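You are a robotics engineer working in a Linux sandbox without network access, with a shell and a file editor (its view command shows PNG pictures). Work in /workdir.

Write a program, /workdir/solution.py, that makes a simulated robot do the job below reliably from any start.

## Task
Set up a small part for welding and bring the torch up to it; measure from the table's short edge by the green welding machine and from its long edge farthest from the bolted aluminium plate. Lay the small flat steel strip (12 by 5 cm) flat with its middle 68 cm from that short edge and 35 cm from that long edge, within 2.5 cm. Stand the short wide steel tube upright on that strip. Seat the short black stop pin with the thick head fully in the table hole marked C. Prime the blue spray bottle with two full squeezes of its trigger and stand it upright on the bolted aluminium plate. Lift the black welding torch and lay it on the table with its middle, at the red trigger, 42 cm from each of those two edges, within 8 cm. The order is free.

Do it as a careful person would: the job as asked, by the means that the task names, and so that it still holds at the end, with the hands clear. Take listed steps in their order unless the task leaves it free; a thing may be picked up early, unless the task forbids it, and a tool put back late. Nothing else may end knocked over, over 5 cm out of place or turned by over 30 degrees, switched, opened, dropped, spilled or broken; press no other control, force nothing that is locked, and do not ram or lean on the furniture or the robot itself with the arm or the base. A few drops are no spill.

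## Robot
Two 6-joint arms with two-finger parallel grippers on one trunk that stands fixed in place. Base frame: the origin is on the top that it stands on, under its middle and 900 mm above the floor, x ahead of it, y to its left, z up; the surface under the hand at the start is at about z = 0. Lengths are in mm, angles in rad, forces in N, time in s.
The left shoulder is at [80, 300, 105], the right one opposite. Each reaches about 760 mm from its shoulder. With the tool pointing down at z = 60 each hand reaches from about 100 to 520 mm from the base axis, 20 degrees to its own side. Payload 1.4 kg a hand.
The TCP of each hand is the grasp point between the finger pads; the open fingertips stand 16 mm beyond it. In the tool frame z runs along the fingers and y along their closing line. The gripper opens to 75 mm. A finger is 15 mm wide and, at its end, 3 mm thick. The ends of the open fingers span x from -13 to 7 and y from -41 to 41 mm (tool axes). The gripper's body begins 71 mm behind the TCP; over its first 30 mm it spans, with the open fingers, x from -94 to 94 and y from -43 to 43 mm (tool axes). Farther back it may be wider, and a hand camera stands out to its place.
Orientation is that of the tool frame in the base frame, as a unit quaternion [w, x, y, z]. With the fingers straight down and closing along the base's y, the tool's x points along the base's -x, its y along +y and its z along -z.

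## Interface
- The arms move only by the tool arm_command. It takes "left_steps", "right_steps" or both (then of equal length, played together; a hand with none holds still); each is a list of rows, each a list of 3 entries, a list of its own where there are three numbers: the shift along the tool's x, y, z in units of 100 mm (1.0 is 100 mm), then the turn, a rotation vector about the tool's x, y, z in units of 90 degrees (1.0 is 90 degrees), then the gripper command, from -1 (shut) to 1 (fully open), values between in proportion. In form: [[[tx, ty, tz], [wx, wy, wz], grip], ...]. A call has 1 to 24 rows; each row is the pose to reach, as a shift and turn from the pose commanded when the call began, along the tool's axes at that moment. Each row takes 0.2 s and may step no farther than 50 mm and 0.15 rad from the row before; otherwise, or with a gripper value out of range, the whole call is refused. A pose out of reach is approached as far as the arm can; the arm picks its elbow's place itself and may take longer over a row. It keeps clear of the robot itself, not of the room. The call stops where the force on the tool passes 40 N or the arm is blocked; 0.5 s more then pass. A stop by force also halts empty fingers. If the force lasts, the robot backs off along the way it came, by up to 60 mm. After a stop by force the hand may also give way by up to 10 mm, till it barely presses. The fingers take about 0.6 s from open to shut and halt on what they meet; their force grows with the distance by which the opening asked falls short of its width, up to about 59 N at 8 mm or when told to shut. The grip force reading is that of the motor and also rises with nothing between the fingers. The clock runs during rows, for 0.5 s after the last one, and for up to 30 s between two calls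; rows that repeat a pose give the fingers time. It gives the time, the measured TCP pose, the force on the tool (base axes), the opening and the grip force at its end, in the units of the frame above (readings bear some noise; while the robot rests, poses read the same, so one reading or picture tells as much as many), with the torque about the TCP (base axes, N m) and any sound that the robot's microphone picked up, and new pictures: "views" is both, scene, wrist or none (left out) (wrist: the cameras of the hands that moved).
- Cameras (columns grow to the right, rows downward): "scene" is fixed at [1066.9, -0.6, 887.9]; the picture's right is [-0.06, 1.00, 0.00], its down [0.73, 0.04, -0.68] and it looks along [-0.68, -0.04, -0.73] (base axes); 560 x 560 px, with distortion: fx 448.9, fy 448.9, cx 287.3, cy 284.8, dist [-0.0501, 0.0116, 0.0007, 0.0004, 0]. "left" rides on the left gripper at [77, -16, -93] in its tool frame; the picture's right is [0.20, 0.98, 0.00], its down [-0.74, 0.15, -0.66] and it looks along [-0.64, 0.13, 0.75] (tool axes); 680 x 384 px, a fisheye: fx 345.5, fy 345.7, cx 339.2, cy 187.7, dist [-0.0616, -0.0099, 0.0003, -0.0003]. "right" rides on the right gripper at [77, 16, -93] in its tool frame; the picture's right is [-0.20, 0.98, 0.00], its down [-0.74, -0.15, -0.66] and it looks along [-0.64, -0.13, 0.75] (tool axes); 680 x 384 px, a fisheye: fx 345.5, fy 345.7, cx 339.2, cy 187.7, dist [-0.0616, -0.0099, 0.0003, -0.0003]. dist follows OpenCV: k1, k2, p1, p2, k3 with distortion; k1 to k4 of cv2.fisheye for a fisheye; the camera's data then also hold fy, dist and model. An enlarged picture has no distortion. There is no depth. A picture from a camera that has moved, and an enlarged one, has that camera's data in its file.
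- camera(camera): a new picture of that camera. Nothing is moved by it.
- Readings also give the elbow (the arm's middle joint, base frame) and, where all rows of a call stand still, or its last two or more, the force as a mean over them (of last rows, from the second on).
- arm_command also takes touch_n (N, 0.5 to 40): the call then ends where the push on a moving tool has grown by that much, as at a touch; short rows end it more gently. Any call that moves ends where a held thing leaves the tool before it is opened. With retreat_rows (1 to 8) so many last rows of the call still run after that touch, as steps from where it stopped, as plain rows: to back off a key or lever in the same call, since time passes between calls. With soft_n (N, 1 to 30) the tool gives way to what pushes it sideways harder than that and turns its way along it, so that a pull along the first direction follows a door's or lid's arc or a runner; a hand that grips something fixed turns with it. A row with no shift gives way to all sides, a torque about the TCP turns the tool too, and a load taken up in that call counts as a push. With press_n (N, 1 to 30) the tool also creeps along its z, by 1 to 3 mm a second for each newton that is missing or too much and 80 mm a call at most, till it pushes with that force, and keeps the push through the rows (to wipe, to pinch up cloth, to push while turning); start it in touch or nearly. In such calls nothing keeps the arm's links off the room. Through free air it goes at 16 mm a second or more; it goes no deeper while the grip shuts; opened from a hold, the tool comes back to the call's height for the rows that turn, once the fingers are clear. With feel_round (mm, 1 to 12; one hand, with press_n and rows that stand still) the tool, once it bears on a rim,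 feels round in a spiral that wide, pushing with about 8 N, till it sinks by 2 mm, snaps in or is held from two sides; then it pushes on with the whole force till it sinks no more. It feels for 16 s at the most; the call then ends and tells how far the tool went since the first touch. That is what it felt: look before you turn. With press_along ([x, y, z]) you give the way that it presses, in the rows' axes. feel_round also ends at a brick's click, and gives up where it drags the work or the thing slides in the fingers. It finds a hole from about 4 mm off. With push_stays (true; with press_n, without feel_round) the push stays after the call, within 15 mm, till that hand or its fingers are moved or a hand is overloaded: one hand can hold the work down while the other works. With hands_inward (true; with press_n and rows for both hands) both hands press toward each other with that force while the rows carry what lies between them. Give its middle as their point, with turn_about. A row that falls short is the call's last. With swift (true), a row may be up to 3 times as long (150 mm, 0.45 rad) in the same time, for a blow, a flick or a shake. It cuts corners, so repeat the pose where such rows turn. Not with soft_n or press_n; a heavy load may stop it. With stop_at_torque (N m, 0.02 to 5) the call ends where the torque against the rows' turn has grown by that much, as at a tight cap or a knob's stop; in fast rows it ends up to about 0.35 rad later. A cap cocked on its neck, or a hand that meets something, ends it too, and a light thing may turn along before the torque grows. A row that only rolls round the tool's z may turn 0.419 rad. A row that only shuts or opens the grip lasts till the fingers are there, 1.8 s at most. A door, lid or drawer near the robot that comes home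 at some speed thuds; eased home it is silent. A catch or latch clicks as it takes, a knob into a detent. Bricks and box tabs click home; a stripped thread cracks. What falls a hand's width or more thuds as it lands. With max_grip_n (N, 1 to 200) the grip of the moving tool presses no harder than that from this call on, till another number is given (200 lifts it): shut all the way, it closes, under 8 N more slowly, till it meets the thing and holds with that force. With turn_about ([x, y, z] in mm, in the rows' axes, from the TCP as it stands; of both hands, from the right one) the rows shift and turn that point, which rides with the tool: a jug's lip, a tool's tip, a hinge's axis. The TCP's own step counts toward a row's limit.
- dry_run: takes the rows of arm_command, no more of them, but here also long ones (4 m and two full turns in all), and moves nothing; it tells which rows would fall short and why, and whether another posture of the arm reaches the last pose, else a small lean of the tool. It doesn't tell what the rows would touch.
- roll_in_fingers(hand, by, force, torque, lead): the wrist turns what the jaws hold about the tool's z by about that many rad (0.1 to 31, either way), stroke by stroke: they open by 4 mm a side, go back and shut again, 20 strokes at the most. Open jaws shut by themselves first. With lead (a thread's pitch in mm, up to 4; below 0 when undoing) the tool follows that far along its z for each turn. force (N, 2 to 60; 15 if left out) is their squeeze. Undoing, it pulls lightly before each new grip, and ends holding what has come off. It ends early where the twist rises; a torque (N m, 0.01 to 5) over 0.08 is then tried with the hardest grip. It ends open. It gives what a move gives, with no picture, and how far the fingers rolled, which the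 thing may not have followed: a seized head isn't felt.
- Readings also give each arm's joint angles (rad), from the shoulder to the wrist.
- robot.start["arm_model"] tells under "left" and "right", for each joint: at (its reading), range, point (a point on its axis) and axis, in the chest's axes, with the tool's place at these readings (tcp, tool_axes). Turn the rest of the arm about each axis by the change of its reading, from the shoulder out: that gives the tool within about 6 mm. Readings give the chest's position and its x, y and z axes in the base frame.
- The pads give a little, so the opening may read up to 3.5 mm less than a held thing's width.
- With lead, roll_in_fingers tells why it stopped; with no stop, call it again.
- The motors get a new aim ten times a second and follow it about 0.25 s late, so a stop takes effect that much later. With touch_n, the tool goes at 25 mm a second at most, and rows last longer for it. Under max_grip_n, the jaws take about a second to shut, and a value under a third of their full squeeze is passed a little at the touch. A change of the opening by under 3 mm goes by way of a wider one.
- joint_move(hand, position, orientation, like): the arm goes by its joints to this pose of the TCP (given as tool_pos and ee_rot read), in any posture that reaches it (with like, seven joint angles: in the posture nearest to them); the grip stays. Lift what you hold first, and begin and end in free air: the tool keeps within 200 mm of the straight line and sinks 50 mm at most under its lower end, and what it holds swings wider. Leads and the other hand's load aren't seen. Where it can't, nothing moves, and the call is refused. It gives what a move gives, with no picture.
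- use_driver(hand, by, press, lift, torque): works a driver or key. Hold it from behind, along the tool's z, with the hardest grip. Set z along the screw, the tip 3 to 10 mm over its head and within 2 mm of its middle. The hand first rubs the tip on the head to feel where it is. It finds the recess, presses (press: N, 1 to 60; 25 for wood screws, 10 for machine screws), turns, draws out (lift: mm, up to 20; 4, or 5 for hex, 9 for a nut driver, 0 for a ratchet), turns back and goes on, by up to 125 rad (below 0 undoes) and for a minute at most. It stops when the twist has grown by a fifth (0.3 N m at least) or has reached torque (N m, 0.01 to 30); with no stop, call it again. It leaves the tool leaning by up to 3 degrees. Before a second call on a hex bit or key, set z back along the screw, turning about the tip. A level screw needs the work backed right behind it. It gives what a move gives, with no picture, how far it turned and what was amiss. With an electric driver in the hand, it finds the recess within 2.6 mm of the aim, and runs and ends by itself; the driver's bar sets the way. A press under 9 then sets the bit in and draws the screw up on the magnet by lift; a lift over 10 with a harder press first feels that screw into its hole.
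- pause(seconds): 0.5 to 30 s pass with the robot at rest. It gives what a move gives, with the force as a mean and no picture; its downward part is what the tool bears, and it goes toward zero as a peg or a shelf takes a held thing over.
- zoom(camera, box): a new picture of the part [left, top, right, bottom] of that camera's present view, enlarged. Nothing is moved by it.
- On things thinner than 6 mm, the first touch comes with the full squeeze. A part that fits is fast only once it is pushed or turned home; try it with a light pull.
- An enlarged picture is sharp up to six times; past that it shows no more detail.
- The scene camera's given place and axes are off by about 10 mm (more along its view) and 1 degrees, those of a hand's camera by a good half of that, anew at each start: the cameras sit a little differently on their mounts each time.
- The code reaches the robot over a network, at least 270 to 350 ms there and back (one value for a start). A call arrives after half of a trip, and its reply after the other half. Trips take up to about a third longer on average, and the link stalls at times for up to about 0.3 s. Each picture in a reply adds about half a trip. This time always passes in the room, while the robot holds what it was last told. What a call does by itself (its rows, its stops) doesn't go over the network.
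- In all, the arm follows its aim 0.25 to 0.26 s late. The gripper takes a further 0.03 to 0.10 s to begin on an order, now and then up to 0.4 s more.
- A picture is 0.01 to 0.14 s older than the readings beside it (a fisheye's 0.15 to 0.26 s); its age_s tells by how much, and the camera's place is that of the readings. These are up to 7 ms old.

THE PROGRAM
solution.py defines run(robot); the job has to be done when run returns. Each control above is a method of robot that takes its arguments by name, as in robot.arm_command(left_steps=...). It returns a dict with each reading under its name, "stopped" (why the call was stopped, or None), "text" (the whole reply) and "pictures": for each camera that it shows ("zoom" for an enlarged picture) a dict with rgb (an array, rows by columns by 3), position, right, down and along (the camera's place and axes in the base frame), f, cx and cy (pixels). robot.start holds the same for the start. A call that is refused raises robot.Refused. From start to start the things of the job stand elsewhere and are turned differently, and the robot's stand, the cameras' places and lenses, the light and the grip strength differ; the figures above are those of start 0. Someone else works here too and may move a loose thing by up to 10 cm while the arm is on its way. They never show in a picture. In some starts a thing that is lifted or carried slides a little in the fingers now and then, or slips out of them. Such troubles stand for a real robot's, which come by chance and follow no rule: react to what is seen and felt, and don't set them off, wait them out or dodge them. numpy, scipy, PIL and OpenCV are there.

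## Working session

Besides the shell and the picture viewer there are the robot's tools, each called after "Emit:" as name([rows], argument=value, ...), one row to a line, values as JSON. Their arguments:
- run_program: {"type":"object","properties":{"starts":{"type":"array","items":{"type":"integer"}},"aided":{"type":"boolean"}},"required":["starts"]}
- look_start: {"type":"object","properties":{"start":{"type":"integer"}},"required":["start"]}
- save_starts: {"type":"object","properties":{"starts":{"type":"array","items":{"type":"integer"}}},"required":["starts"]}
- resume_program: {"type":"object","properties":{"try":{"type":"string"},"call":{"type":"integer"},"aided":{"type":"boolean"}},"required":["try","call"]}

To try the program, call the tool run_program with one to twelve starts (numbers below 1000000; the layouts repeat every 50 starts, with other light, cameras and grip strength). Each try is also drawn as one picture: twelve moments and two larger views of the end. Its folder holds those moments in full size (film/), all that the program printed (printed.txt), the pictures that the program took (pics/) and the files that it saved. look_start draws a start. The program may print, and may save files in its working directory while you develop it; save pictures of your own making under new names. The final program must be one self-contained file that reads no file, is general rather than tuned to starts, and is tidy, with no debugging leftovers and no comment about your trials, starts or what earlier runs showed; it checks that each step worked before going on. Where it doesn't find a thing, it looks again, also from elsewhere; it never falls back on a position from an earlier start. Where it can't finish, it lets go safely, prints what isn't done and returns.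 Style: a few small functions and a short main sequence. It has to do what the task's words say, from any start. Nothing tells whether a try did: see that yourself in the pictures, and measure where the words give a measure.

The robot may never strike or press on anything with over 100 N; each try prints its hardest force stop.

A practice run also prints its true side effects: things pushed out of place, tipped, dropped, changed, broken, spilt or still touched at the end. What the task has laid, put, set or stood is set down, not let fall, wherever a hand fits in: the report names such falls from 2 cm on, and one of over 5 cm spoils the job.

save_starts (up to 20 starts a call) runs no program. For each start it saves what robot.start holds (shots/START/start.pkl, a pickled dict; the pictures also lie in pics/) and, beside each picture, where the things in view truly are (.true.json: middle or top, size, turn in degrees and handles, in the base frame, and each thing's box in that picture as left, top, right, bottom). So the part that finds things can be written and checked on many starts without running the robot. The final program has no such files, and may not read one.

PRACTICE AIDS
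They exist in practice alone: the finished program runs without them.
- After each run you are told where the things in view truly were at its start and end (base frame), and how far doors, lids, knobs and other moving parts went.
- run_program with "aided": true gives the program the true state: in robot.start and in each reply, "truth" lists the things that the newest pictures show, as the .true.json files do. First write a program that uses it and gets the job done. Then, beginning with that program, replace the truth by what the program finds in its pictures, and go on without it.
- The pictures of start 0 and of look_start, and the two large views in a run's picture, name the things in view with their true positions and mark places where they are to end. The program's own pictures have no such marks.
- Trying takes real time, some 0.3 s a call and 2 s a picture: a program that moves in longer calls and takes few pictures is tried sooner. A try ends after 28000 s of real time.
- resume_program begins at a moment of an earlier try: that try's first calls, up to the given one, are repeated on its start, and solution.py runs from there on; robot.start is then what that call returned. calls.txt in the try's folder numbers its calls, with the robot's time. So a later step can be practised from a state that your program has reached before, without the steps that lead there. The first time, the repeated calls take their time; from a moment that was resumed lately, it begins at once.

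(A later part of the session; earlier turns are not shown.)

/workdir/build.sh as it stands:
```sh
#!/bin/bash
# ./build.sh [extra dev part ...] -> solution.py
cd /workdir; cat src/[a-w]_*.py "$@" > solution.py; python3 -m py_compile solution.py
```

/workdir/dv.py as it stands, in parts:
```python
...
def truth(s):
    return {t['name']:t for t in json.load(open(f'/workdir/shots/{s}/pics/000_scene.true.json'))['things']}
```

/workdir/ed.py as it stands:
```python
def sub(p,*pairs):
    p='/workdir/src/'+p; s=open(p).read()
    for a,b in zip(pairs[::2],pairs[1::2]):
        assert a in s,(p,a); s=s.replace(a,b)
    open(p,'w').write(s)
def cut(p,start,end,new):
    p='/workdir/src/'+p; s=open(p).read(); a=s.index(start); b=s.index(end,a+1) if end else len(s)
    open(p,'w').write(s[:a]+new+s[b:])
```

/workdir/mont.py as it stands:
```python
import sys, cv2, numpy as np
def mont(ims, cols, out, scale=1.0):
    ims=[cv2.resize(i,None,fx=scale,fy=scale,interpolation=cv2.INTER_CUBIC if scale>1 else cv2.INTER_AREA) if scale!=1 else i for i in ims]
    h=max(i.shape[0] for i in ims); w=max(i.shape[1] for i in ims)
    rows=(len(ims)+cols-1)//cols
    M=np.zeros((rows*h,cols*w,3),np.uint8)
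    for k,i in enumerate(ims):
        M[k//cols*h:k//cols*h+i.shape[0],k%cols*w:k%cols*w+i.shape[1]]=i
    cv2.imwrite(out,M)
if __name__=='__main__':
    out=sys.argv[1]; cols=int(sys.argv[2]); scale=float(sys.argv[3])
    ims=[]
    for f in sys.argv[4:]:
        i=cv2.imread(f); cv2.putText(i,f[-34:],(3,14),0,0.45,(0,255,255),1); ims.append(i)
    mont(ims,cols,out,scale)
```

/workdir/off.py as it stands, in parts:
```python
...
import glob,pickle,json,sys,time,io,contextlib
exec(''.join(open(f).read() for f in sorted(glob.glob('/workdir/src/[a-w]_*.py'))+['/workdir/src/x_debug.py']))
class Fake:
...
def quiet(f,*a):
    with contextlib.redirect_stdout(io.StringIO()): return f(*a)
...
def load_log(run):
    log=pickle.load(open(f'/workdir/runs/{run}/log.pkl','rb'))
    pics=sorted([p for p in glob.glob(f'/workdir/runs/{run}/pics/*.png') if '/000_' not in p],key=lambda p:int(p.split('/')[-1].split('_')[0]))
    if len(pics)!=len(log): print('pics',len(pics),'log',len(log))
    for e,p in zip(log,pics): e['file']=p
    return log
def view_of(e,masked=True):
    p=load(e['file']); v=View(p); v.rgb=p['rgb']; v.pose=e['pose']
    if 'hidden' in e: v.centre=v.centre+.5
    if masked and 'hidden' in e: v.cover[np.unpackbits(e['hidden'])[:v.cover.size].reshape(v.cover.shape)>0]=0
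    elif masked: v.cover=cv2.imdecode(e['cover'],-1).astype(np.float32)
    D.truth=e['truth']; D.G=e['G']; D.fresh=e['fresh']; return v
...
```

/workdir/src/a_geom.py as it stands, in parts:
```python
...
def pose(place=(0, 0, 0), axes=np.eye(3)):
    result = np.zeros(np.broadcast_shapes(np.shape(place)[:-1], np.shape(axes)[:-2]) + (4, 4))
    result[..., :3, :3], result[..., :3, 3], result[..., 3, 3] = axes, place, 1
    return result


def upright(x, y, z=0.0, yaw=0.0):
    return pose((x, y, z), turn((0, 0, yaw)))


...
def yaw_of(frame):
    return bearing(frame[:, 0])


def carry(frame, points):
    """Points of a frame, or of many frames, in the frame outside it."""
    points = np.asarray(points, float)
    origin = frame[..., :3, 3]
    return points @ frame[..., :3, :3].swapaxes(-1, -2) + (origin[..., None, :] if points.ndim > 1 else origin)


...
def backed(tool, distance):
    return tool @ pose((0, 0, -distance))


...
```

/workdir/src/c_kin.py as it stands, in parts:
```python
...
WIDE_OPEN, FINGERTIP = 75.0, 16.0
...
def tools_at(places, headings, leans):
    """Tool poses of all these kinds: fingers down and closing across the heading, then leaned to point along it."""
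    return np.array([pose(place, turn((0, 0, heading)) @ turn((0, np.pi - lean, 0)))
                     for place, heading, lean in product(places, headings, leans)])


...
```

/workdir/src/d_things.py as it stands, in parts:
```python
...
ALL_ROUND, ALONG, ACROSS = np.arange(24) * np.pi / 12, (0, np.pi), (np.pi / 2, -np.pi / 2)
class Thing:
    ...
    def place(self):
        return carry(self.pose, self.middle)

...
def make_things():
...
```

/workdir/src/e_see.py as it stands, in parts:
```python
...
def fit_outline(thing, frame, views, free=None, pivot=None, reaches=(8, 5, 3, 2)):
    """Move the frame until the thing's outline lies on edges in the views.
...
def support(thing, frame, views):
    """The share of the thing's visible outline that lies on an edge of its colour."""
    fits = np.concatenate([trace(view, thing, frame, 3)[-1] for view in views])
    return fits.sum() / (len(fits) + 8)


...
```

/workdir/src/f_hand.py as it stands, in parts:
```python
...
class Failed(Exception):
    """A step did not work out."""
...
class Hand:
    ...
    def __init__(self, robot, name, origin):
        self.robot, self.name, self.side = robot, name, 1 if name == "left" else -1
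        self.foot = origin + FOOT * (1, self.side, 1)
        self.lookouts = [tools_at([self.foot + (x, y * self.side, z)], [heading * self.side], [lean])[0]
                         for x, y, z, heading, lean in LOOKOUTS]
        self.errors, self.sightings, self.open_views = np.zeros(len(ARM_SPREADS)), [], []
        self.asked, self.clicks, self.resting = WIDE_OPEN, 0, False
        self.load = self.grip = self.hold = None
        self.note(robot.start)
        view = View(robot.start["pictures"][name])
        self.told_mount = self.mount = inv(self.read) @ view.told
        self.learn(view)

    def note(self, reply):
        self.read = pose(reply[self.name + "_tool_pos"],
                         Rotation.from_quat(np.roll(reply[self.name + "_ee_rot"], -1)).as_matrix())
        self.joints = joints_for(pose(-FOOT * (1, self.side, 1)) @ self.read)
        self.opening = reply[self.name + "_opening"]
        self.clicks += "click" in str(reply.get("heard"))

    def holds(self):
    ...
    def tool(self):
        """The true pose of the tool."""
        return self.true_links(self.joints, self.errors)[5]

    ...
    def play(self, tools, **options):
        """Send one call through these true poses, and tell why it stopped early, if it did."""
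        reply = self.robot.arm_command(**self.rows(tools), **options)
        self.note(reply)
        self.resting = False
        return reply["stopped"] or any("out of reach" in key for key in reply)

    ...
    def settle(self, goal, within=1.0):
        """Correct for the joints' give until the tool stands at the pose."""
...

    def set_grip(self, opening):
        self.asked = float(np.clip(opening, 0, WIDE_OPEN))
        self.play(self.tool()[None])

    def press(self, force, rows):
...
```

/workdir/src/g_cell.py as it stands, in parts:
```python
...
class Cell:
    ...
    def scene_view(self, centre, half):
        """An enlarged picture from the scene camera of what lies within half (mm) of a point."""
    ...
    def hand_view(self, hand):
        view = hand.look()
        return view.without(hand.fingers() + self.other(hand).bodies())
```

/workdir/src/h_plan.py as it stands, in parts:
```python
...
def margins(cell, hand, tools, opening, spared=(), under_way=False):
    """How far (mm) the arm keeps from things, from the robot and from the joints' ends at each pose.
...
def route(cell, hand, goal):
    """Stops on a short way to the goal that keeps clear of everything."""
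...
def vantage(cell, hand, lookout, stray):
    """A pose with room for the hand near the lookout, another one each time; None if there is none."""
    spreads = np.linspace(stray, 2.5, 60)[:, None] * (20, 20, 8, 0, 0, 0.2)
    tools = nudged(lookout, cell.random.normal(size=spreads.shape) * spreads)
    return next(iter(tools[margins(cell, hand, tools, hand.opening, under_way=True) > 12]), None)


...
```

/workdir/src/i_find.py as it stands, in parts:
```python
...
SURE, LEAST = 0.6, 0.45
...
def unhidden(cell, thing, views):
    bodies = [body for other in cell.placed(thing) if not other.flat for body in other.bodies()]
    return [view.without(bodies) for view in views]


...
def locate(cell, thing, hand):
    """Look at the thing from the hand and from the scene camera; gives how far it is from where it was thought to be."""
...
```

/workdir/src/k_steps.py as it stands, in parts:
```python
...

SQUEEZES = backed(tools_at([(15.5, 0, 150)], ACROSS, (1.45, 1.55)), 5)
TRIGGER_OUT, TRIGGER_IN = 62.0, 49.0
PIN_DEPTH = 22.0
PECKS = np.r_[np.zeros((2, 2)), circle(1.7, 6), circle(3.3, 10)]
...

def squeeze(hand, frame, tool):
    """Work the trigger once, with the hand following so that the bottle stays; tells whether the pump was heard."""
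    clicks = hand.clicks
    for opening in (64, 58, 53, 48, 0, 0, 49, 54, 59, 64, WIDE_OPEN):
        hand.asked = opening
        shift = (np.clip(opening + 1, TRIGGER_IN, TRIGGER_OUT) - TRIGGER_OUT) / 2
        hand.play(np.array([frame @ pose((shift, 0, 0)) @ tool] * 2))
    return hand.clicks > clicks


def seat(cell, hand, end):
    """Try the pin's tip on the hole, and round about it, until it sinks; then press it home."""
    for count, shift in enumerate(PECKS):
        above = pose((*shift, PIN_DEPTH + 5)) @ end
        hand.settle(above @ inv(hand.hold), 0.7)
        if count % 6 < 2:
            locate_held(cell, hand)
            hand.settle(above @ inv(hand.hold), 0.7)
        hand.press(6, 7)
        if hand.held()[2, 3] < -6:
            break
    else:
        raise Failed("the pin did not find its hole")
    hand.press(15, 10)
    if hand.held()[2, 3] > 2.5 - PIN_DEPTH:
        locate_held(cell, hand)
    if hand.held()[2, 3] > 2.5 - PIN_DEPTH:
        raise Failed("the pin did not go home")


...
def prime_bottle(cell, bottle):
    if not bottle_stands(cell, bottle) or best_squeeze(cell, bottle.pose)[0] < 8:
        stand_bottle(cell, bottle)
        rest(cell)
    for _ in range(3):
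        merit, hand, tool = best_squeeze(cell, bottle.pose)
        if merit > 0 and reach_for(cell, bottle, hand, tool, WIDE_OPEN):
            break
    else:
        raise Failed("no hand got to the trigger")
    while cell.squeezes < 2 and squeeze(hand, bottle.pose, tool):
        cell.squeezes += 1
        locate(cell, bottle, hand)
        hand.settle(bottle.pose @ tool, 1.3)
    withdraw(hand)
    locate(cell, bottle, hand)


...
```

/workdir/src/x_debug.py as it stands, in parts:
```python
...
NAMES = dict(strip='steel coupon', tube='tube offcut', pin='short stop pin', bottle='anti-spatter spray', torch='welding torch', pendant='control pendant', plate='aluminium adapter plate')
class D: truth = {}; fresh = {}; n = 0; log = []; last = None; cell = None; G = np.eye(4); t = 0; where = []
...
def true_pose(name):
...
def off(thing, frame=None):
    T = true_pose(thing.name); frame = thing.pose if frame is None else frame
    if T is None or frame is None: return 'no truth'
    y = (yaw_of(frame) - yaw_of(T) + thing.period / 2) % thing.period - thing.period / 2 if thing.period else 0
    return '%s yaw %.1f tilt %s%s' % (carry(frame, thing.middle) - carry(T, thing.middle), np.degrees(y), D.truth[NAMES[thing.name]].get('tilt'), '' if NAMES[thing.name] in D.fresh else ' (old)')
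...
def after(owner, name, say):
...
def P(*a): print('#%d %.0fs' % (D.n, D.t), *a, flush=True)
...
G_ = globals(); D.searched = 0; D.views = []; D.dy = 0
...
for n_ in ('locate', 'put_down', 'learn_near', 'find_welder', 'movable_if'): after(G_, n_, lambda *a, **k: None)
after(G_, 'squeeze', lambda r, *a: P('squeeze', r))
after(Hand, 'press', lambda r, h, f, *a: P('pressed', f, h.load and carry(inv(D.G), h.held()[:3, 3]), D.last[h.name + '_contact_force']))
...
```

```bash
cd /workdir; for r in 024_start25 024_start17; do echo == $r; grep -v '^ *$' runs/$r/printed.txt | grep -v "'survey'\|'look_over'\|route via\|bearing\|shut " | sed -n '/VARIANT/,$p' | sed 's/ f None None//' | cut -c1-170; done; grep -v '^ *$' runs/024_start23/printed.txt
```

```text
== 024_start25
#68 238s VARIANT 159 1.65 25 [(66, 0, -1), (58, -2, -2), (0, -4, -3), (58, 4, -2), (75.0, 2, 0)] 20.0 left
#83 263s start open 74.5 trig -0.0 tool [ 16.4  -4.7 159. ] bottle [ 0.7 -1.  -0.5] yaw 0 tilt 0
#85 267s 66 open 65.8 f 0.1 [1.1, 0.9, 1.3] trig -0.0 tool [ 16.3  -4.8 156.4] bottle [ 0.7 -1.  -0.5] yaw 0 tilt 0
#87 268s 58 open 58.9 f 9.0 [-1.0, -0.1, 1.0] trig 8.6 tool [ 14.7  -4.2 155.4] bottle [ 2.2 -1.  -0.5] yaw 0 tilt 0
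   #88 heard click
#89 271s 0 open 52.6 f 21.6 [-1.6, 1.1, 0.8] trig 20.0 tool [ 11.2  -3.8 155.5] bottle [ 2.9 -0.1 -0.5] yaw -1 tilt 0
#91 274s 58 open 58.9 f 8.5 [0.4, 0.1, 2.2] trig 7.4 tool [ 14.5  -4.3 153.7] bottle [ 1.5 -2.7 -0.5] yaw -3 tilt 0
#93 275s 75.0 open 74.6 f 0.1 [0.7, -0.4, -0.2] trig -0.0 tool [ 17.2  -4.4 150.3] bottle [ 2.2 -2.  -0.5] yaw -3 tilt 0
#95 275s free? tilt 0.4 0.83 [-1.6  0.5 -1.8] yaw 0.5 tilt 0 [ 3.7 -3.8 -2.4]
#98 280s start open 74.6 f 0.1 [-0.1, -0.1, -3.0] trig -0.0 tool [ 14.8  -5.4 157.9] bottle [-1.6  1.8 -0.5] yaw -1 tilt 0
#100 282s 66 open 65.9 f 0.2 [-1.0, -0.2, 0.4] trig -0.0 tool [ 14.1  -5.7 158. ] bottle [-1.6  1.8 -0.5] yaw -1 tilt 0
#102 284s 58 open 59.4 f 8.4 [-2.1, 0.3, 0.5] trig 6.8 tool [ 12.3  -5.6 157. ] bottle [ 0.6  1.2 -0.5] yaw -1 tilt 0
   #103 heard click
#104 286s 0 open 52.1 f 22.8 [-1.4, 0.8, -0.2] trig 20.0 tool [  9.8  -4.6 156.8] bottle [2.6 2.1 0.5] yaw -2 tilt 1
#106 288s 58 open 59.3 f 8.6 [0.2, 0.0, 1.7] trig 6.4 tool [ 12.9  -4.3 156.4] bottle [1.3 0.6 0.5] yaw -2 tilt 2
#108 290s 75.0 open 74.9 f 0.1 [1.2, -0.6, -0.1] trig -0.0 tool [ 15.2  -4.7 154.2] bottle [ 5.5  0.8 -0.5] yaw -2 tilt 0
#110 290s free? tilt 0.5 0.84 [-2.4  0.8 -2.5] yaw -0.1 tilt 0 [ 7.5 -2.  -3. ]
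#116 298s VARIANT 159 1.65 25 [(66, 0, -1), (0, -6, -5), (75.0, 6, -1)] 20.0 left
#130 321s start open 74.9 trig -0.0 tool [ 14.8  -5.  158.8] bottle [ 1.  -0.5 -0.5] yaw 1 tilt 0
#132 325s 66 open 65.9 f 0.1 [-2.4, 2.1, 0.8] trig -0.0 tool [ 14.5  -5.1 156.1] bottle [ 1.  -0.5 -0.5] yaw 1 tilt 0
   #133 heard click
#134 327s 0 open 52.1 f 22.1 [-2.0, 0.0, 0.2] trig 20.0 tool [  9.1  -4.6 155.1] bottle [ 3.9 -0.3  0.5] yaw 1 tilt 1
#136 329s 75.0 open 75.1 f 0.1 [-0.2, -0.5, 1.9] trig -0.0 tool [ 14.5  -4.9 151.1] bottle [ 4.6 -0.8 -0.5] yaw -0 tilt 0
#138 329s free? tilt 0.3 0.81 [ 0.3  0.7 -0. ] yaw 0.4 tilt 0 [ 4.5 -0.9 -0.6]
#141 334s start open 75.1 f 0.0 [1.5, -1.2, -1.6] trig -0.0 tool [ 15.5  -5.3 159.9] bottle [ 0.2  0.1 -0.5] yaw -0 tilt 0
#143 336s 66 open 69.9 f 0.0 [-0.1, -0.6, 0.4] trig -0.0 tool [ 15.7  -5.2 158.9] bottle [ 0.2  0.1 -0.5] yaw -0 tilt 0
   #144 heard click
#145 339s 0 open 52.5 f 21.2 [1.7, -0.8, 1.7] trig 20.0 tool [  9.7  -5.7 158.1] bottle [ 1.6  0.4 -0.5] yaw -1 tilt 0
#147 341s 75.0 open 74.7 f 0.1 [3.0, -0.2, -2.3] trig -0.0 tool [ 15.8  -6.1 154.5] bottle [ 0.9 -0.4 -0.5] yaw -1 tilt 0
#149 341s free? tilt 0.5 0.77 [0.6 0.9 1.2] yaw 0.2 tilt 0 [ 0.6 -0.   0.7]
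#155 349s VARIANT 154 1.55 25 [(66, 0, -1), (0, -6, -5), (75.0, 6, -1)] 20.0 left
#171 375s start open 74.7 trig -0.0 tool [ 15.9  -4.7 153.9] bottle [ 1.2 -0.2 -0.5] yaw 1 tilt 0
#173 379s 66 open 65.8 f 0.0 [0.2, -0.3, 0.0] trig -0.0 tool [ 16.7  -5.4 152. ] bottle [ 1.2 -0.2 -0.5] yaw 1 tilt 0
   #174 heard click
#175 382s 0 open 50.6 f 20.9 [1.9, -0.5, 0.6] trig 20.0 tool [  9.2  -4.4 151.2] bottle [3.2 0.7 0.5] yaw 1 tilt 1
#177 383s 75.0 open 74.9 f 0.1 [4.4, -1.5, -0.6] trig -0.0 tool [ 16.1  -4.7 146.9] bottle [ 6.2 -0.4 -0.5] yaw 1 tilt 0
#179 383s free? tilt 0.3 0.83 [-0.3  0.7 -1.6] yaw -1.0 tilt 0 [ 6.5 -1.3 -2.1]
#182 388s start open 74.9 f 0.0 [3.3, -1.2, -2.7] trig -0.0 tool [ 16.   -5.6 154.1] bottle [-0.3  0.9 -0.5] yaw 1 tilt 0
#184 390s 66 open 67.0 f 0.0 [-1.5, 0.5, -0.9] trig -0.0 tool [ 15.6  -5.8 154.1] bottle [-0.3  0.9 -0.5] yaw 1 tilt 0
   #185 heard click
#186 393s 0 open 50.2 f 22.6 [1.3, -0.6, 0.9] trig 20.0 tool [  8.   -4.5 152.8] bottle [2.3 2.7 0.5] yaw 1 tilt 1
#188 395s 75.0 open 75.1 f 0.0 [4.4, -1.4, -1.4] trig -0.0 tool [ 16.5  -4.7 147.6] bottle [ 3.9  1.4 -0.5] yaw 1 tilt 0
#190 395s free? tilt 0.3 0.83 [-1.   0.1 -1.2] yaw -0.7 tilt 0 [ 5.2  0.5 -1.7]
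#195 401s VARIANT 159 1.65 25 [(66, 0, 0), (0, -6, 0), (75.0, 6, 0)] 20.0 left
#208 426s start open 75.1 trig -0.0 tool [ 15.6  -5.  158.4] bottle [ 0.4 -0.4 -0.5] yaw 1 tilt 0
#210 431s 66 open 65.9 f 0.1 [0.3, 0.8, 1.5] trig -0.0 tool [ 14.5  -4.2 157.2] bottle [ 0.4 -0.4 -0.5] yaw 1 tilt 0
   #211 heard click
#212 433s 0 open 52.7 f 23.1 [-0.4, -1.2, 1.5] trig 20.0 tool [  8.7  -4.1 156.8] bottle [3.2 0.1 0.5] yaw -0 tilt 1
#214 435s 75.0 open 74.7 f 0.0 [3.9, -0.8, -1.3] trig -0.0 tool [ 14.8  -3.4 155. ] bottle [ 0.6 -1.2 -0.5] yaw -3 tilt 0
#216 435s free? tilt 0.3 0.82 [-0.1 -0.2  0.5] yaw 0.2 tilt 0 [ 1.4 -1.3 -0.1]
#218 439s start open 74.7 f 0.0 [2.9, -1.7, -1.4] trig -0.0 tool [ 15.4  -5.1 158.2] bottle [-0.8  0.1 -0.5] yaw -0 tilt 0
#220 441s 66 open 65.7 f 0.6 [1.6, -0.4, -1.6] trig -0.0 tool [ 14.9  -5.6 159.5] bottle [-0.  -0.5 -0.5] yaw -0 tilt 0
   #221 heard click
#222 444s 0 open 52.4 f 22.8 [-0.2, -1.0, -0.2] trig 20.0 tool [  9.9  -5.7 159.1] bottle [2.8 0.1 0.5] yaw -1 tilt 1
#224 446s 75.0 open 74.5 f 0.1 [3.7, -2.0, -0.8] trig -0.0 tool [ 15.7  -5.  158.4] bottle [ 1.6 -1.2 -0.5] yaw -3 tilt 0
#226 446s free? tilt 0.5 0.82 [ 0.6 -0.2  0.3] yaw 0.3 tilt 0 [ 2.1 -1.  -0.3]
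#233 454s END cpu 198
== 024_start17
#63 233s VARIANT 159 1.65 25 [(66, 0, -1), (58, -2, -2), (0, -4, -3), (58, 4, -2), (75.0, 2, 0)] 20.0 left
#81 265s start open 75.2 f 0.0 [-2.7, 0.2, -0.7] trig -0.0 tool [ 15.8  -4.9 157.5] bottle [ 1.6  0.6 -0.5] yaw 0 tilt 0
#83 267s 66 open 66.1 f 0.3 [-1.7, 0.7, 1.1] trig -0.0 tool [ 15.   -5.3 158.4] bottle [ 1.6  0.6 -0.5] yaw 0 tilt 0
   #84 stop: stopped in row 2 (left hand): the held thing left the tool; the comman []
   #84 heard click
stopped in row 2 (left hand): the held thing left the tool; the commanded pose is now the measured one
#85 269s 58 open 62.1 f 6.8 [-0.7, -0.5, 1.4] trig 6.7 tool [ 12.9  -6.  158.1] bottle [ 3.3 -0.3 -0.5] yaw -1 tilt 0
#87 271s 0 open 52.4 f 22.0 [-2.2, 1.1, -0.3] trig 20.0 tool [  9.5  -5.6 157.7] bottle [ 4.2 -0.6 -0.5] yaw -2 tilt 1
#89 274s 58 open 59.2 f 9.0 [2.6, -1.3, -0.5] trig 7.2 tool [ 11.8  -6.1 156. ] bottle [ 2.3 -1.7 -0.5] yaw -3 tilt 0
#91 276s 75.0 open 74.8 f 0.1 [-0.8, 0.9, 0.6] trig -0.0 tool [ 13.5  -6.2 152.2] bottle [ 2.8 -0.9 -0.5] yaw -3 tilt 0
#93 276s free? tilt 0.3 0.83 [ 1.3  1.  -0.1] yaw -0.1 tilt 0 [ 1.4 -0.5 -0.6]
#96 280s start open 74.8 f 0.0 [-3.2, 1.8, -1.3] trig -0.0 tool [ 15.8  -4.8 157.4] bottle [ 1.4 -0.2 -0.5] yaw -1 tilt 0
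#98 282s 66 open 66.8 f 0.3 [1.4, -1.4, 0.8] trig -0.0 tool [ 15.7  -5.2 157.5] bottle [ 1.4 -0.2 -0.5] yaw -1 tilt 0
#100 284s 58 open 58.5 f 8.8 [0.3, -0.5, 1.0] trig 8.9 tool [ 14.7  -4.6 157. ] bottle [ 4.1 -1.5 -0.5] yaw -1 tilt 0
   #101 heard click
#102 287s 0 open 53.0 f 22.9 [-4.4, 1.8, 1.6] trig 20.0 tool [ 10.5  -5.  156. ] bottle [ 4.5 -0.5 -0.5] yaw -2 tilt 0
#104 289s 58 open 59.5 f 9.4 [3.0, -1.2, -0.4] trig 7.0 tool [ 14.4  -4.1 155.4] bottle [ 3.6 -2.3 -0.5] yaw -2 tilt 1
#106 291s 75.0 open 74.7 f 0.0 [4.0, -0.8, -0.3] trig -0.0 tool [ 15.8  -3.9 153.6] bottle [ 5.  -1.8 -0.5] yaw -2 tilt 0
#108 291s free? tilt 0.4 0.82 [1.5 0.1 0.1] yaw -0.1 tilt 0 [ 3.9 -0.5 -0.4]
#116 300s VARIANT 159 1.65 25 [(66, 0, -1), (0, -6, -5), (75.0, 6, -1)] 20.0 left
#130 329s start open 74.7 f 0.1 [-0.4, 0.0, 1.4] trig -0.0 tool [ 16.2  -4.8 158.5] bottle [ 2.1 -0.4 -0.5] yaw -1 tilt 0
#132 331s 66 open 70.0 f 0.0 [-4.2, 3.2, 0.2] trig -0.0 tool [ 15.6  -3.8 155.8] bottle [ 2.1 -0.4 -0.5] yaw -1 tilt 0
   #133 heard click
#134 334s 0 open 52.3 f 23.2 [-3.6, 2.1, -0.1] trig 20.0 tool [  8.6  -4.5 154.8] bottle [ 3.4  0.2 -0.5] yaw -2 tilt 0
#136 336s 75.0 open 74.9 f 0.1 [2.0, -0.3, -0.8] trig -0.0 tool [ 14.8  -4.1 149. ] bottle [ 1.7 -1.1 -0.5] yaw -3 tilt 0
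#138 336s free? tilt 0.3 0.80 [1.5 0.4 1.6] yaw 0.3 tilt 0 [ 0.3 -0.2  1.1]
#141 341s start open 74.9 f 0.2 [-3.2, 2.2, -1.5] trig -0.0 tool [ 15.5  -5.  159.5] bottle [ 1.4 -0.8 -0.5] yaw -0 tilt 0
#143 343s 66 open 69.9 f 0.1 [3.7, -0.7, -1.2] trig -0.0 tool [ 15.7  -4.9 159.9] bottle [ 1.4 -0.8 -0.5] yaw -0 tilt 0
   #144 heard click
#145 345s 0 open 52.9 f 23.5 [-2.3, 1.0, 1.4] trig 20.0 tool [  9.7  -4.6 158.7] bottle [ 4.6 -0.8  0.5] yaw -1 tilt 1
#147 347s 75.0 open 74.9 f 0.0 [3.8, -0.8, -0.7] trig -0.0 tool [ 14.9  -4.7 153.3] bottle [ 5.1 -2.  -0.5] yaw -2 tilt 0
#149 347s free? tilt 0.3 0.80 [1.6 0.4 1.1] yaw -0.0 tilt 0 [ 3.2 -1.1  0.7]
#154 354s VARIANT 154 1.55 25 [(66, 0, -1), (0, -6, -5), (75.0, 6, -1)] 20.0 left
#171 384s start open 74.9 f 0.1 [0.3, -0.9, 1.8] trig -0.0 tool [ 15.6  -5.3 153.1] bottle [ 1.5 -0.1 -0.5] yaw 0 tilt 0
#173 385s 66 open 67.1 f 0.6 [3.1, -2.3, 0.9] trig -0.0 tool [ 15.2  -5.6 153.3] bottle [ 1.5 -0.1 -0.5] yaw 0 tilt 0
   #174 heard click
#175 388s 0 open 50.5 f 20.9 [-3.9, 1.5, 0.4] trig 20.0 tool [  8.6  -5.7 151.7] bottle [3.8 0.2 0.5] yaw 0 tilt 1
#177 390s 75.0 open 75.1 f 0.0 [4.3, 0.4, -1.0] trig -0.0 tool [ 15.3  -5.8 146.6] bottle [ 5.6 -0.5 -0.5] yaw 0 tilt 0
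#179 390s free? tilt 0.2 0.83 [1.2 0.2 0.2] yaw -0.6 tilt 0 [ 4.3  0.2 -0.3]
#181 394s start open 75.1 f 0.1 [3.5, -1.8, -0.9] trig -0.0 tool [ 15.7  -5.4 153.8] bottle [ 1.3 -0.7 -0.5] yaw 1 tilt 0
#183 396s 66 open 66.0 f 0.0 [-1.4, 1.0, -0.6] trig -0.0 tool [ 16.1  -5.8 151.6] bottle [ 1.3 -0.7 -0.5] yaw 1 tilt 0
   #184 heard click
#185 398s 0 open 49.1 f 20.5 [-1.6, -0.1, -0.3] trig 20.0 tool [ 10.1  -6.5 150.2] bottle [ 4.8  0.2 -0.5] yaw 1 tilt 1
#187 400s 75.0 open 75.2 f 0.2 [4.1, -1.6, -1.0] trig -0.0 tool [ 16.5  -6.3 145.5] bottle [ 6.7 -0.5 -0.5] yaw 1 tilt 0
#189 400s free? tilt 0.3 0.83 [ 1.6 -0.1  0.4] yaw 0.3 tilt 0 [ 5.2  0.6 -0.1]
#194 407s VARIANT 159 1.65 25 [(66, 0, 0), (0, -6, 0), (75.0, 6, 0)] 20.0 left
#215 443s start open 75.2 f 0.1 [-3.2, -0.2, 1.7] trig -0.0 tool [ 15.6  -5.  157.5] bottle [ 1.2  0.4 -0.5] yaw -0 tilt 0
#217 446s 66 open 65.6 f 0.2 [0.5, -0.7, 0.7] trig -0.0 tool [ 15.3  -4.7 157.6] bottle [ 1.2  0.4 -0.5] yaw -0 tilt 0
   #218 heard click
#219 448s 0 open 52.1 f 23.5 [-1.2, 0.2, -0.1] trig 20.0 tool [  9.7  -4.2 157.9] bottle [4.3 0.5 0.5] yaw -1 tilt 1
#221 450s 75.0 open 74.4 f 0.1 [4.0, -1.2, 0.1] trig -0.0 tool [ 15.8  -3.8 154.1] bottle [ 2.7 -1.  -0.5] yaw -2 tilt 0
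#223 450s free? tilt 0.2 0.81 [ 1.  -0.3 -0.4] yaw 0.1 tilt 0 [ 1.7  0.1 -0.9]
#225 454s start open 74.4 f 0.1 [-3.4, 0.8, -0.7] trig -0.0 tool [ 14.9  -5.  159.1] bottle [ 1.  -1.  -0.5] yaw -0 tilt 0
#227 456s 66 open 65.4 f 0.3 [0.8, -0.4, -0.4] trig -0.0 tool [ 14.5  -4.8 160.6] bottle [ 1.  -1.  -0.5] yaw -0 tilt 0
   #228 heard click
#229 459s 0 open 52.6 f 23.1 [-0.6, 0.7, 0.3] trig 20.0 tool [  9.3  -5.  160.5] bottle [ 3.9 -1.7  0.5] yaw -1 tilt 1
#231 460s 75.0 open 74.8 f 0.1 [3.4, -1.3, -1.3] trig -0.0 tool [ 15.1  -5.5 158. ] bottle [ 0.5 -2.2 -0.5] yaw -5 tilt 0
#233 460s free? tilt 0.2 0.80 [ 0.5  0.3 -0.3] yaw 0.1 tilt 0 [-0.1 -1.8 -0.8]
#241 471s END cpu 206
origin error [9.  7.9 0. ]
#5 0s ['look_over'] bottle found 0.74 [0.  0.7 0.5] yaw 2.2 tilt 0 searched
#5 0s ['look_over'] pendant found 0.55 no truth searched
Traceback (most recent call last):
  File "solution.py", line 1764, in run
    cell = Cell(robot); survey(cell); bottle = cell.things['bottle']
                        ~~~~~~^^^^^^
  File "solution.py", line 1704, in g
    try: r = f(*a, **k)
             ~^^^^^^^^^
  File "solution.py", line 1286, in survey
    look_over(cell, stray)
    ~~~~~~~~~^^^^^^^^^^^^^
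  File "solution.py", line 1704, in g
    try: r = f(*a, **k)
             ~^^^^^^^^^
  File "solution.py", line 1268, in look_over
    rest(cell)
    ~~~~^^^^^^
  File "solution.py", line 1089, in rest
    hand.resting = hand.resting or visit(cell, hand, hand.lookouts[-1])
                                   ~~~~~^^^^^^^^^^^^^^^^^^^^^^^^^^^^^^^
  File "solution.py", line 1083, in visit
    travel(cell, hand, tool)
    ~~~~~~^^^^^^^^^^^^^^^^^^
  File "solution.py", line 1067, in travel
    for stop in route(cell, hand, goal):
                ~~~~~^^^^^^^^^^^^^^^^^^
  File "solution.py", line 1704, in g
    try: r = f(*a, **k)
             ~^^^^^^^^^
  File "solution.py", line 1054, in route
    raise Failed(f"no free way for the {hand.name} hand")
<run_path>.Failed: no free way for the right hand
#5 0s END cpu 49
```

```bash
cd /workdir; python - <<'EOF'
from ed import *
cut('k_steps.py', 'SQUEEZES = backed', 'PIN_DEPTH', '''SQUEEZES = backed(tools_at([(15.5, 0, 157.5)], ACROSS, (1.58, 1.68)), 5)
SQUEEZE_FORCE, TRIGGER_IN = 25, (43, 54.5)
''')
cut('k_steps.py', 'def squeeze(', 'def seat(', '''def squeeze(hand, frame):
    """Work the trigger once. The hand follows it and sinks a little, so that the bottle stays seated."""
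    hand.set_grip(66)
    hand.set_grip(0, SQUEEZE_FORCE, frame[:3, :3] @ (-6, 0, -4))
    hand.set_grip(0, SQUEEZE_FORCE)
    if not TRIGGER_IN[0] < hand.opening < TRIGGER_IN[1]:
        raise Failed("the fingers missed the trigger")
    hand.set_grip(WIDE_OPEN, SQUEEZE_FORCE, frame[:3, :3] @ (6, 0, 0))


def stand_free(cell, bottle, hand, tool):
    """Follow the bottle's foot with the open fingers until the bottle leans on neither of them."""
    for _ in range(4):
        views = unhidden(cell, bottle, [cell.hand_view(hand), cell.scene_view(bottle.place(), bottle.radius + 60)])
        frame = fit_outline(bottle, bottle.pose, views, np.diag([10, 10, 2, 0.05, 0.05, 0.1]), reaches=(12, 8, 5, 3, 2))
        if support(bottle, frame, views) < LEAST:
            return locate(cell, bottle, hand)
        bottle.pose = upright(*frame[:2, 3], bottle.pose[2, 3], yaw_of(frame))
        hand.settle(bottle.pose @ tool, 1.5)
        if frame[2, 2] > np.cos(0.03):
            return


''')
sub('k_steps.py', '''    while cell.squeezes < 2 and squeeze(hand, bottle.pose, tool):
        cell.squeezes += 1
        locate(cell, bottle, hand)
        hand.settle(bottle.pose @ tool, 1.3)
''', '''    while cell.squeezes < 2:
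        squeeze(hand, bottle.pose)
        cell.squeezes += 1
        stand_free(cell, bottle, hand, tool)
''')
sub('f_hand.py', '''    def set_grip(self, opening):
        self.asked = float(np.clip(opening, 0, WIDE_OPEN))
        self.play(self.tool()[None])
''', '''    def set_grip(self, opening, force=200, shift=None):
        """Move the fingers, with at most this force; the tool may shift meanwhile."""
        self.asked = float(np.clip(opening, 0, WIDE_OPEN))
        self.play(self.tool()[None] if shift is None else np.array([pose(shift) @ self.tool()] * 4), max_grip_n=force)
''', "self.asked, self.clicks, self.resting = WIDE_OPEN, 0, False", "self.asked, self.resting = WIDE_OPEN, False",
'''        self.clicks += "click" in str(reply.get("heard"))
''', '')
sub('x_debug.py', "after(G_, 'squeeze', lambda r, *a: P('squeeze', r))", "after(G_, 'squeeze', lambda r, *a: P('squeeze')); after(G_, 'stand_free', lambda r, c, b, *a: P('stands free', off(b)))")
EOF
./build.sh; cat off.py; cat > t_x.py <<'EOF'
from off import *
for run,calls in (('023_start17',(114,115)),('023_start17',(111,112)),('023_start25',(218,219)),('023_start25',(168,169)),('022_start23',(111,112)),('022_start23',(125,126)),('022_start16',(92,93)),('022_start16',(108,109)),('022_start13',(103,104)),('022_start13',(117,118)),('022_start25',(93,94))):
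    log=load_log(run); es=[e for e in log if e['call'] in calls]; views=[view_of(e) for e in es]
    b=make_things()['bottle']; b.pose=es[0]['things']['bottle']; D.truth=es[-1]['truth']
    frame=fit_outline(b,b.pose,views,np.diag([10,10,2,.05,.05,.1]),reaches=(12,8,5,3,2))
    print(run,calls,'true tilt',D.truth[NAMES['bottle']]['tilt'],'est %.1f'%np.degrees(np.arccos(frame[2,2])),'%.2f'%support(b,frame,views),'mid err',carry(frame,b.middle)-carry(true_pose('bottle'),b.middle),'foot moved',(inv(b.pose)@frame)[:3,3])
EOF
python t_x.py
```

```text
"""offline harness: a Cell without a robot"""
import glob,pickle,json,sys,time,io,contextlib
exec(''.join(open(f).read() for f in sorted(glob.glob('/workdir/src/[a-w]_*.py'))+['/workdir/src/x_debug.py']))
class Fake:
    def __init__(s,k):
        s.start=pickle.load(open(f'/workdir/shots/{k}/start.pkl','rb'))
        s.start['truth']=[t for c in ('left','right','scene') for t in json.load(open(f'/workdir/shots/{k}/pics/000_{c}.true.json'))['things']]
def quick_cell(k):
    """no vision: ideal arms, world = base frame shifted"""
    r=Fake(k); D.truth={t['name']:t for t in r.start['truth']}; D.dy=D.truth['welding table']['top'][1]+10; D.G=np.eye(4)
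    D.truth.setdefault('control pendant', dict(centre=[231, -375 + D.dy, 33], yaw=-88))
    D.truth.setdefault('welding torch', dict(centre=[404, 88 + D.dy, 17], yaw=118))
    learn=Hand.learn; Hand.learn=lambda s,v:v
    c=Cell.__new__(Cell); c.robot=r; c.things=make_things(); c.origin=np.zeros(3); c.hands=[Hand(r,n,c.origin) for n in ('right','left')]; Hand.learn=learn
    for n,t in c.things.items(): t.pose=true_pose(n)
    c.no_go=Thing('x',[(b,ANY) for b in NO_GO]); c.no_go.pose=pose((357,D.dy-10,0)); c.holes=grid_points(np.array([-74.6,600+D.dy-25.4-23*PITCH]),TABLE_HOLES); c.random=np.random.default_rng(0)
    return c
def put(h,T): h.joints=h.joints_at(T)
def quiet(f,*a):
    with contextlib.redirect_stdout(io.StringIO()): return f(*a)
from dv import load
from mont import mont
def load_log(run):
    log=pickle.load(open(f'/workdir/runs/{run}/log.pkl','rb'))
    pics=sorted([p for p in glob.glob(f'/workdir/runs/{run}/pics/*.png') if '/000_' not in p],key=lambda p:int(p.split('/')[-1].split('_')[0]))
    if len(pics)!=len(log): print('pics',len(pics),'log',len(log))
    for e,p in zip(log,pics): e['file']=p
    return log
def view_of(e,masked=True):
    p=load(e['file']); v=View(p); v.rgb=p['rgb']; v.pose=e['pose']
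    if 'hidden' in e: v.centre=v.centre+.5
    if masked and 'hidden' in e: v.cover[np.unpackbits(e['hidden'])[:v.cover.size].reshape(v.cover.shape)>0]=0
    elif masked: v.cover=cv2.imdecode(e['cover'],-1).astype(np.float32)
    D.truth=e['truth']; D.G=e['G']; D.fresh=e['fresh']; return v
def canvas(v,k=1):
    im=np.uint8(255*(v.rgb/255)**.7)[:,:,::-1].copy(); m=v.cover<9000; im[m]=im[m]*.6+(60,0,60)
    return cv2.resize(im,None,fx=k,fy=k,interpolation=cv2.INTER_CUBIC)
def draw(im,v,th,F,k=1,col=(0,255,0)):
    p,w,c=outline(v,th,F)[:3]; px,nr=edge_normals(v,carry(F,p),w@F[:3,:3].T)
    for a,n in zip(px,nr):
        if np.isfinite(a+n).all(): a=(a+.5)*k-.5; cv2.line(im,tuple((a*16).astype(int).tolist()),tuple(((a+n*2)*16).astype(int).tolist()),col,1,cv2.LINE_AA,4)
    return im
def label(im,t): cv2.putText(im,str(t),(5,22),0,.7,(0,255,255),2); return im
def replay_hand(c,log,name,upto,say=False):
    """rebuild a hand's calibration from the logged pictures (world frame)"""
    h=[k for k in c.hands if k.name==name][0]
    for x in log:
        if x['hand']==name and x['call']<=upto:
            v=view_of(x,False); h.mount=inv(x['hands'][name]['tool'])@x['pose']
            h.joints=joints_for(pose(-FOOT*(1,h.side,1))@v.told@inv(h.told_mount))
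            n=len(register(v,3,20))
            if n: h.sightings.append((h.joints,v.pose,6*v.doubt)); h.calibrate()
            if say: print(x['call'],n,h.errors[:3],np.degrees(h.errors[3:15]))
    return h
023_start17 (114, 115) true tilt 5 est 4.9 0.80 mid err [3.  1.4 1.7] foot moved [21.8 -0.   3.9]
023_start17 (111, 112) true tilt 7 est 6.4 0.78 mid err [2.3 1.  1.2] foot moved [21.1 -0.5  4.5]
023_start25 (218, 219) true tilt 3 est 2.9 0.77 mid err [1.8 2.1 0.7] foot moved [16.7 -3.9  1.9]
023_start25 (168, 169) true tilt 1 est 0.7 0.76 mid err [3.6 0.6 3.2] foot moved [10.1  1.2  2.6]
022_start23 (111, 112) true tilt 3 est 2.8 0.88 mid err [-0.4  1.2  0.3] foot moved [14.5 -1.3  1.6]
022_start23 (125, 126) true tilt 6 est 4.8 0.76 mid err [-1.3  5.4 -3.3] foot moved [13.2 -0.9 -1. ]
022_start16 (92, 93) true tilt 3 est 2.6 0.82 mid err [2.2 2.6 1.6] foot moved [16.6  0.3  2.8]
022_start16 (108, 109) true tilt 6 est 4.5 0.78 mid err [ 7.4 -1.8 -1.9] foot moved [21.   6.2  0.3]
022_start13 (103, 104) true tilt 2 est 1.7 0.84 mid err [2.5 0.5 0.7] foot moved [12.2  1.5  1. ]
022_start13 (117, 118) true tilt 9 est 8.6 0.67 mid err [ 4.1  0.  -0.9] foot moved [32.9 -4.6  3.6]
022_start25 (93, 94) true tilt 0 est 1.8 0.22 mid err [  7.3  23.3 -15.3] foot moved [  4.6 -10.4 -15.5]
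```

```bash
cd /workdir; python - <<'EOF'
from ed import *
sub('k_steps.py', "            return locate(cell, bottle, hand)\n        bottle.pose = upright", "            raise Failed(\"the bottle has got away from the fingers\")\n        bottle.pose = upright")
EOF
cat > t_x.py <<'EOF'
from off import *
for k in range(30):
    c=quiet(quick_cell,k)
    out=[]
    for h in c.hands:
        t=h.tool(); m=margins(c,h,t[None],75,under_way=True)[0]
        fails=0
        for s in range(4):
            c.random=np.random.default_rng(s); v=vantage(c,h,h.lookouts[-1],0.3)
            try: route(c,h,v)
            except Failed: fails+=1
        out.append('%s %s m %.0f fails %d'%(h.name,t[:3,3].round(),m,fails))
    print(k,*out,'bottle',c.things['bottle'].place().round())
EOF
OMP_NUM_THREADS=1 python t_x.py
```

```text
#0 0s route via 2
#0 0s route via 1
#0 0s route via 1
#0 0s route via 1
0 right [ 307. -298.  131.] m 14 fails 0 left [398. 297. 131.] m 23 fails 0 bottle [ 430. -201.  112.]
#0 0s route via 1
#0 0s route via 1
#0 0s route via 2
#0 0s route via 1
#0 0s route via 1
#0 0s route via 1
#0 0s route via 1
#0 0s route via 1
1 right [ 388. -219.  131.] m 53 fails 0 left [390. 219. 132.] m 51 fails 0 bottle [ 394. -356.  112.]
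#0 0s route via 1
#0 0s route via 1
#0 0s route via 1
#0 0s route via 1
#0 0s route via 1
2 right [ 378. -407.  132.] m 27 fails 0 left [397. 297. 149.] m -28 fails 0 bottle [ 413. -242.  112.]
3 right [ 298. -242.  131.] m 3 fails 0 left [399. 298. 131.] m 57 fails 0 bottle [ 414. -303.  112.]
#0 0s route via 2
#0 0s route via 2
#0 0s route via 2
#0 0s route via 2
#0 0s route via 1
#0 0s route via 1
#0 0s route via 1
#0 0s route via 1
4 right [ 388. -221.  131.] m 25 fails 0 left [389. 220. 132.] m 50 fails 0 bottle [ 385. -334.  112.]
#0 0s route via 1
#0 0s route via 1
#0 0s route via 2
#0 0s route via 2
#0 0s route via 1
#0 0s route via 1
#0 0s route via 1
#0 0s route via 1
5 right [ 398. -298.  131.] m 23 fails 0 left [400. 297. 114.] m 23 fails 0 bottle [ 377. -191.  112.]
#0 0s route via 1
#0 0s route via 1
#0 0s route via 1
#0 0s route via 1
6 right [ 307. -298.  131.] m 6 fails 0 left [396. 298. 131.] m 22 fails 0 bottle [ 440. -240.  112.]
#0 0s route via 1
#0 0s route via 1
#0 0s route via 1
#0 0s route via 1
#0 0s route via 1
#0 0s route via 1
#0 0s route via 1
#0 0s route via 1
7 right [ 389. -220.  131.] m 19 fails 0 left [399. 297. 118.] m 23 fails 0 bottle [ 426. -318.  112.]
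#0 0s route via 1
#0 0s route via 1
#0 0s route via 1
#0 0s route via 1
#0 0s route via 1
#0 0s route via 1
#0 0s route via 1
8 right [ 399. -298.  131.] m 5 fails 0 left [399. 298. 121.] m 22 fails 0 bottle [ 382. -199.  112.]
#0 0s route via 1
#0 0s route via 1
#0 0s route via 1
#0 0s route via 1
#0 0s route via 1
#0 0s route via 1
#0 0s route via 1
#0 0s route via 1
9 right [ 379. -409.  131.] m 12 fails 0 left [399. 297. 120.] m 23 fails 0 bottle [ 438. -273.  112.]
10 right [ 306. -298.  131.] m 36 fails 0 left [397. 297. 132.] m 55 fails 0 bottle [ 452. -203.  112.]
#0 0s route via 1
#0 0s route via 1
#0 0s route via 1
#0 0s route via 1
11 right [ 398. -298.  131.] m 7 fails 0 left [400. 298. 120.] m 22 fails 0 bottle [ 457. -206.  112.]
#0 0s route via 1
#0 0s route via 1
#0 0s route via 1
#0 0s route via 1
12 right [ 307. -298.  131.] m 15 fails 0 left [398. 297. 132.] m 23 fails 0 bottle [ 442. -320.  112.]
#0 0s route via 2
#0 0s route via 1
#0 0s route via 2
#0 0s route via 2
#0 0s route via 1
#0 0s route via 1
#0 0s route via 1
#0 0s route via 1
13 right [ 389. -219.  131.] m 28 fails 0 left [396. 297. 145.] m -27 fails 0 bottle [ 385. -365.  112.]
#0 0s route via 1
#0 0s route via 1
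#0 0s route via 1
#0 0s route via 1
#0 0s route via 2
#0 0s route via 1
#0 0s route via 1
#0 0s route via 1
14 right [ 380. -408.  131.] m 11 fails 0 left [399. 297. 131.] m 23 fails 0 bottle [ 412. -295.  112.]
#0 0s route via 1
#0 0s route via 1
#0 0s route via 2
#0 0s route via 1
#0 0s route via 1
#0 0s route via 1
#0 0s route via 1
#0 0s route via 1
15 right [ 389. -219.  131.] m 4 fails 0 left [399. 297. 132.] m 23 fails 0 bottle [ 441. -337.  112.]
#0 0s route via 1
#0 0s route via 1
#0 0s route via 1
#0 0s route via 1
16 right [ 399. -298.  131.] m 0 fails 0 left [398. 297. 133.] m 55 fails 0 bottle [ 442. -209.  112.]
#0 0s route via 2
#0 0s route via 1
#0 0s route via 1
#0 0s route via 1
17 right [ 400. -298.  131.] m 23 fails 0 left [399. 297. 126.] m 23 fails 0 bottle [ 404. -144.  112.]
#0 0s route via 1
#0 0s route via 1
#0 0s route via 2
#0 0s route via 2
#0 0s route via 1
#0 0s route via 1
#0 0s route via 1
#0 0s route via 1
18 right [ 388. -219.  131.] m 56 fails 0 left [398. 297. 140.] m -28 fails 0 bottle [ 390. -372.  112.]
#0 0s route via 1
#0 0s route via 1
#0 0s route via 1
#0 0s route via 1
19 right [ 308. -300.  131.] m 4 fails 0 left [399. 298. 123.] m 22 fails 0 bottle [ 451. -222.  112.]
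#0 0s route via 1
#0 0s route via 1
#0 0s route via 2
#0 0s route via 1
20 right [ 380. -407.  131.] m 12 fails 0 left [397. 298. 132.] m 22 fails 0 bottle [ 415. -229.  112.]
#0 0s route via 1
#0 0s route via 1
#0 0s route via 1
21 right [ 379. -408.  131.] m -2 fails 0 left [397. 297. 132.] m 55 fails 0 bottle [ 391. -231.  112.]
#0 0s route via 1
#0 0s route via 1
#0 0s route via 1
#0 0s route via 1
#0 0s route via 1
#0 0s route via 1
#0 0s route via 1
#0 0s route via 1
22 right [ 379. -409.  131.] m 12 fails 0 left [398. 297. 131.] m 22 fails 0 bottle [ 422. -253.  112.]
#0 0s route via 2
#0 0s route via 2
#0 0s route via 1
#0 0s route via 1
#0 0s route via 1
#0 0s route via 1
23 right [ 388. -219.  131.] m 6 fails 2 left [390. 219. 131.] m 51 fails 0 bottle [ 362. -298.  112.]
24 right [ 308. -296.  133.] m -1 fails 0 left [399. 297. 133.] m 55 fails 0 bottle [ 422. -247.  112.]
#0 0s route via 1
#0 0s route via 1
#0 0s route via 2
#0 0s route via 1
25 right [ 380. -408.  131.] m -2 fails 0 left [399. 297. 122.] m 59 fails 0 bottle [ 383. -237.  112.]
#0 0s route via 1
#0 0s route via 1
#0 0s route via 2
#0 0s route via 1
#0 0s route via 2
#0 0s route via 1
#0 0s route via 1
#0 0s route via 1
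26 right [ 388. -219.  131.] m 6 fails 0 left [399. 297. 120.] m 23 fails 0 bottle [ 417. -304.  112.]
#0 0s route via 1
#0 0s route via 1
#0 0s route via 1
#0 0s route via 1
#0 0s route via 1
#0 0s route via 1
#0 0s route via 1
27 right [ 399. -298.  131.] m 10 fails 0 left [398. 297. 132.] m 22 fails 0 bottle [ 411. -187.  112.]
#0 0s route via 1
#0 0s route via 1
#0 0s route via 1
#0 0s route via 1
28 right [ 307. -298.  131.] m 4 fails 0 left [399. 297. 132.] m 23 fails 0 bottle [ 438. -236.  112.]
#0 0s route via 2
#0 0s route via 1
#0 0s route via 1
#0 0s route via 1
29 right [ 378. -407.  131.] m 12 fails 0 left [399. 298. 131.] m 22 fails 0 bottle [ 427. -251.  112.]
```

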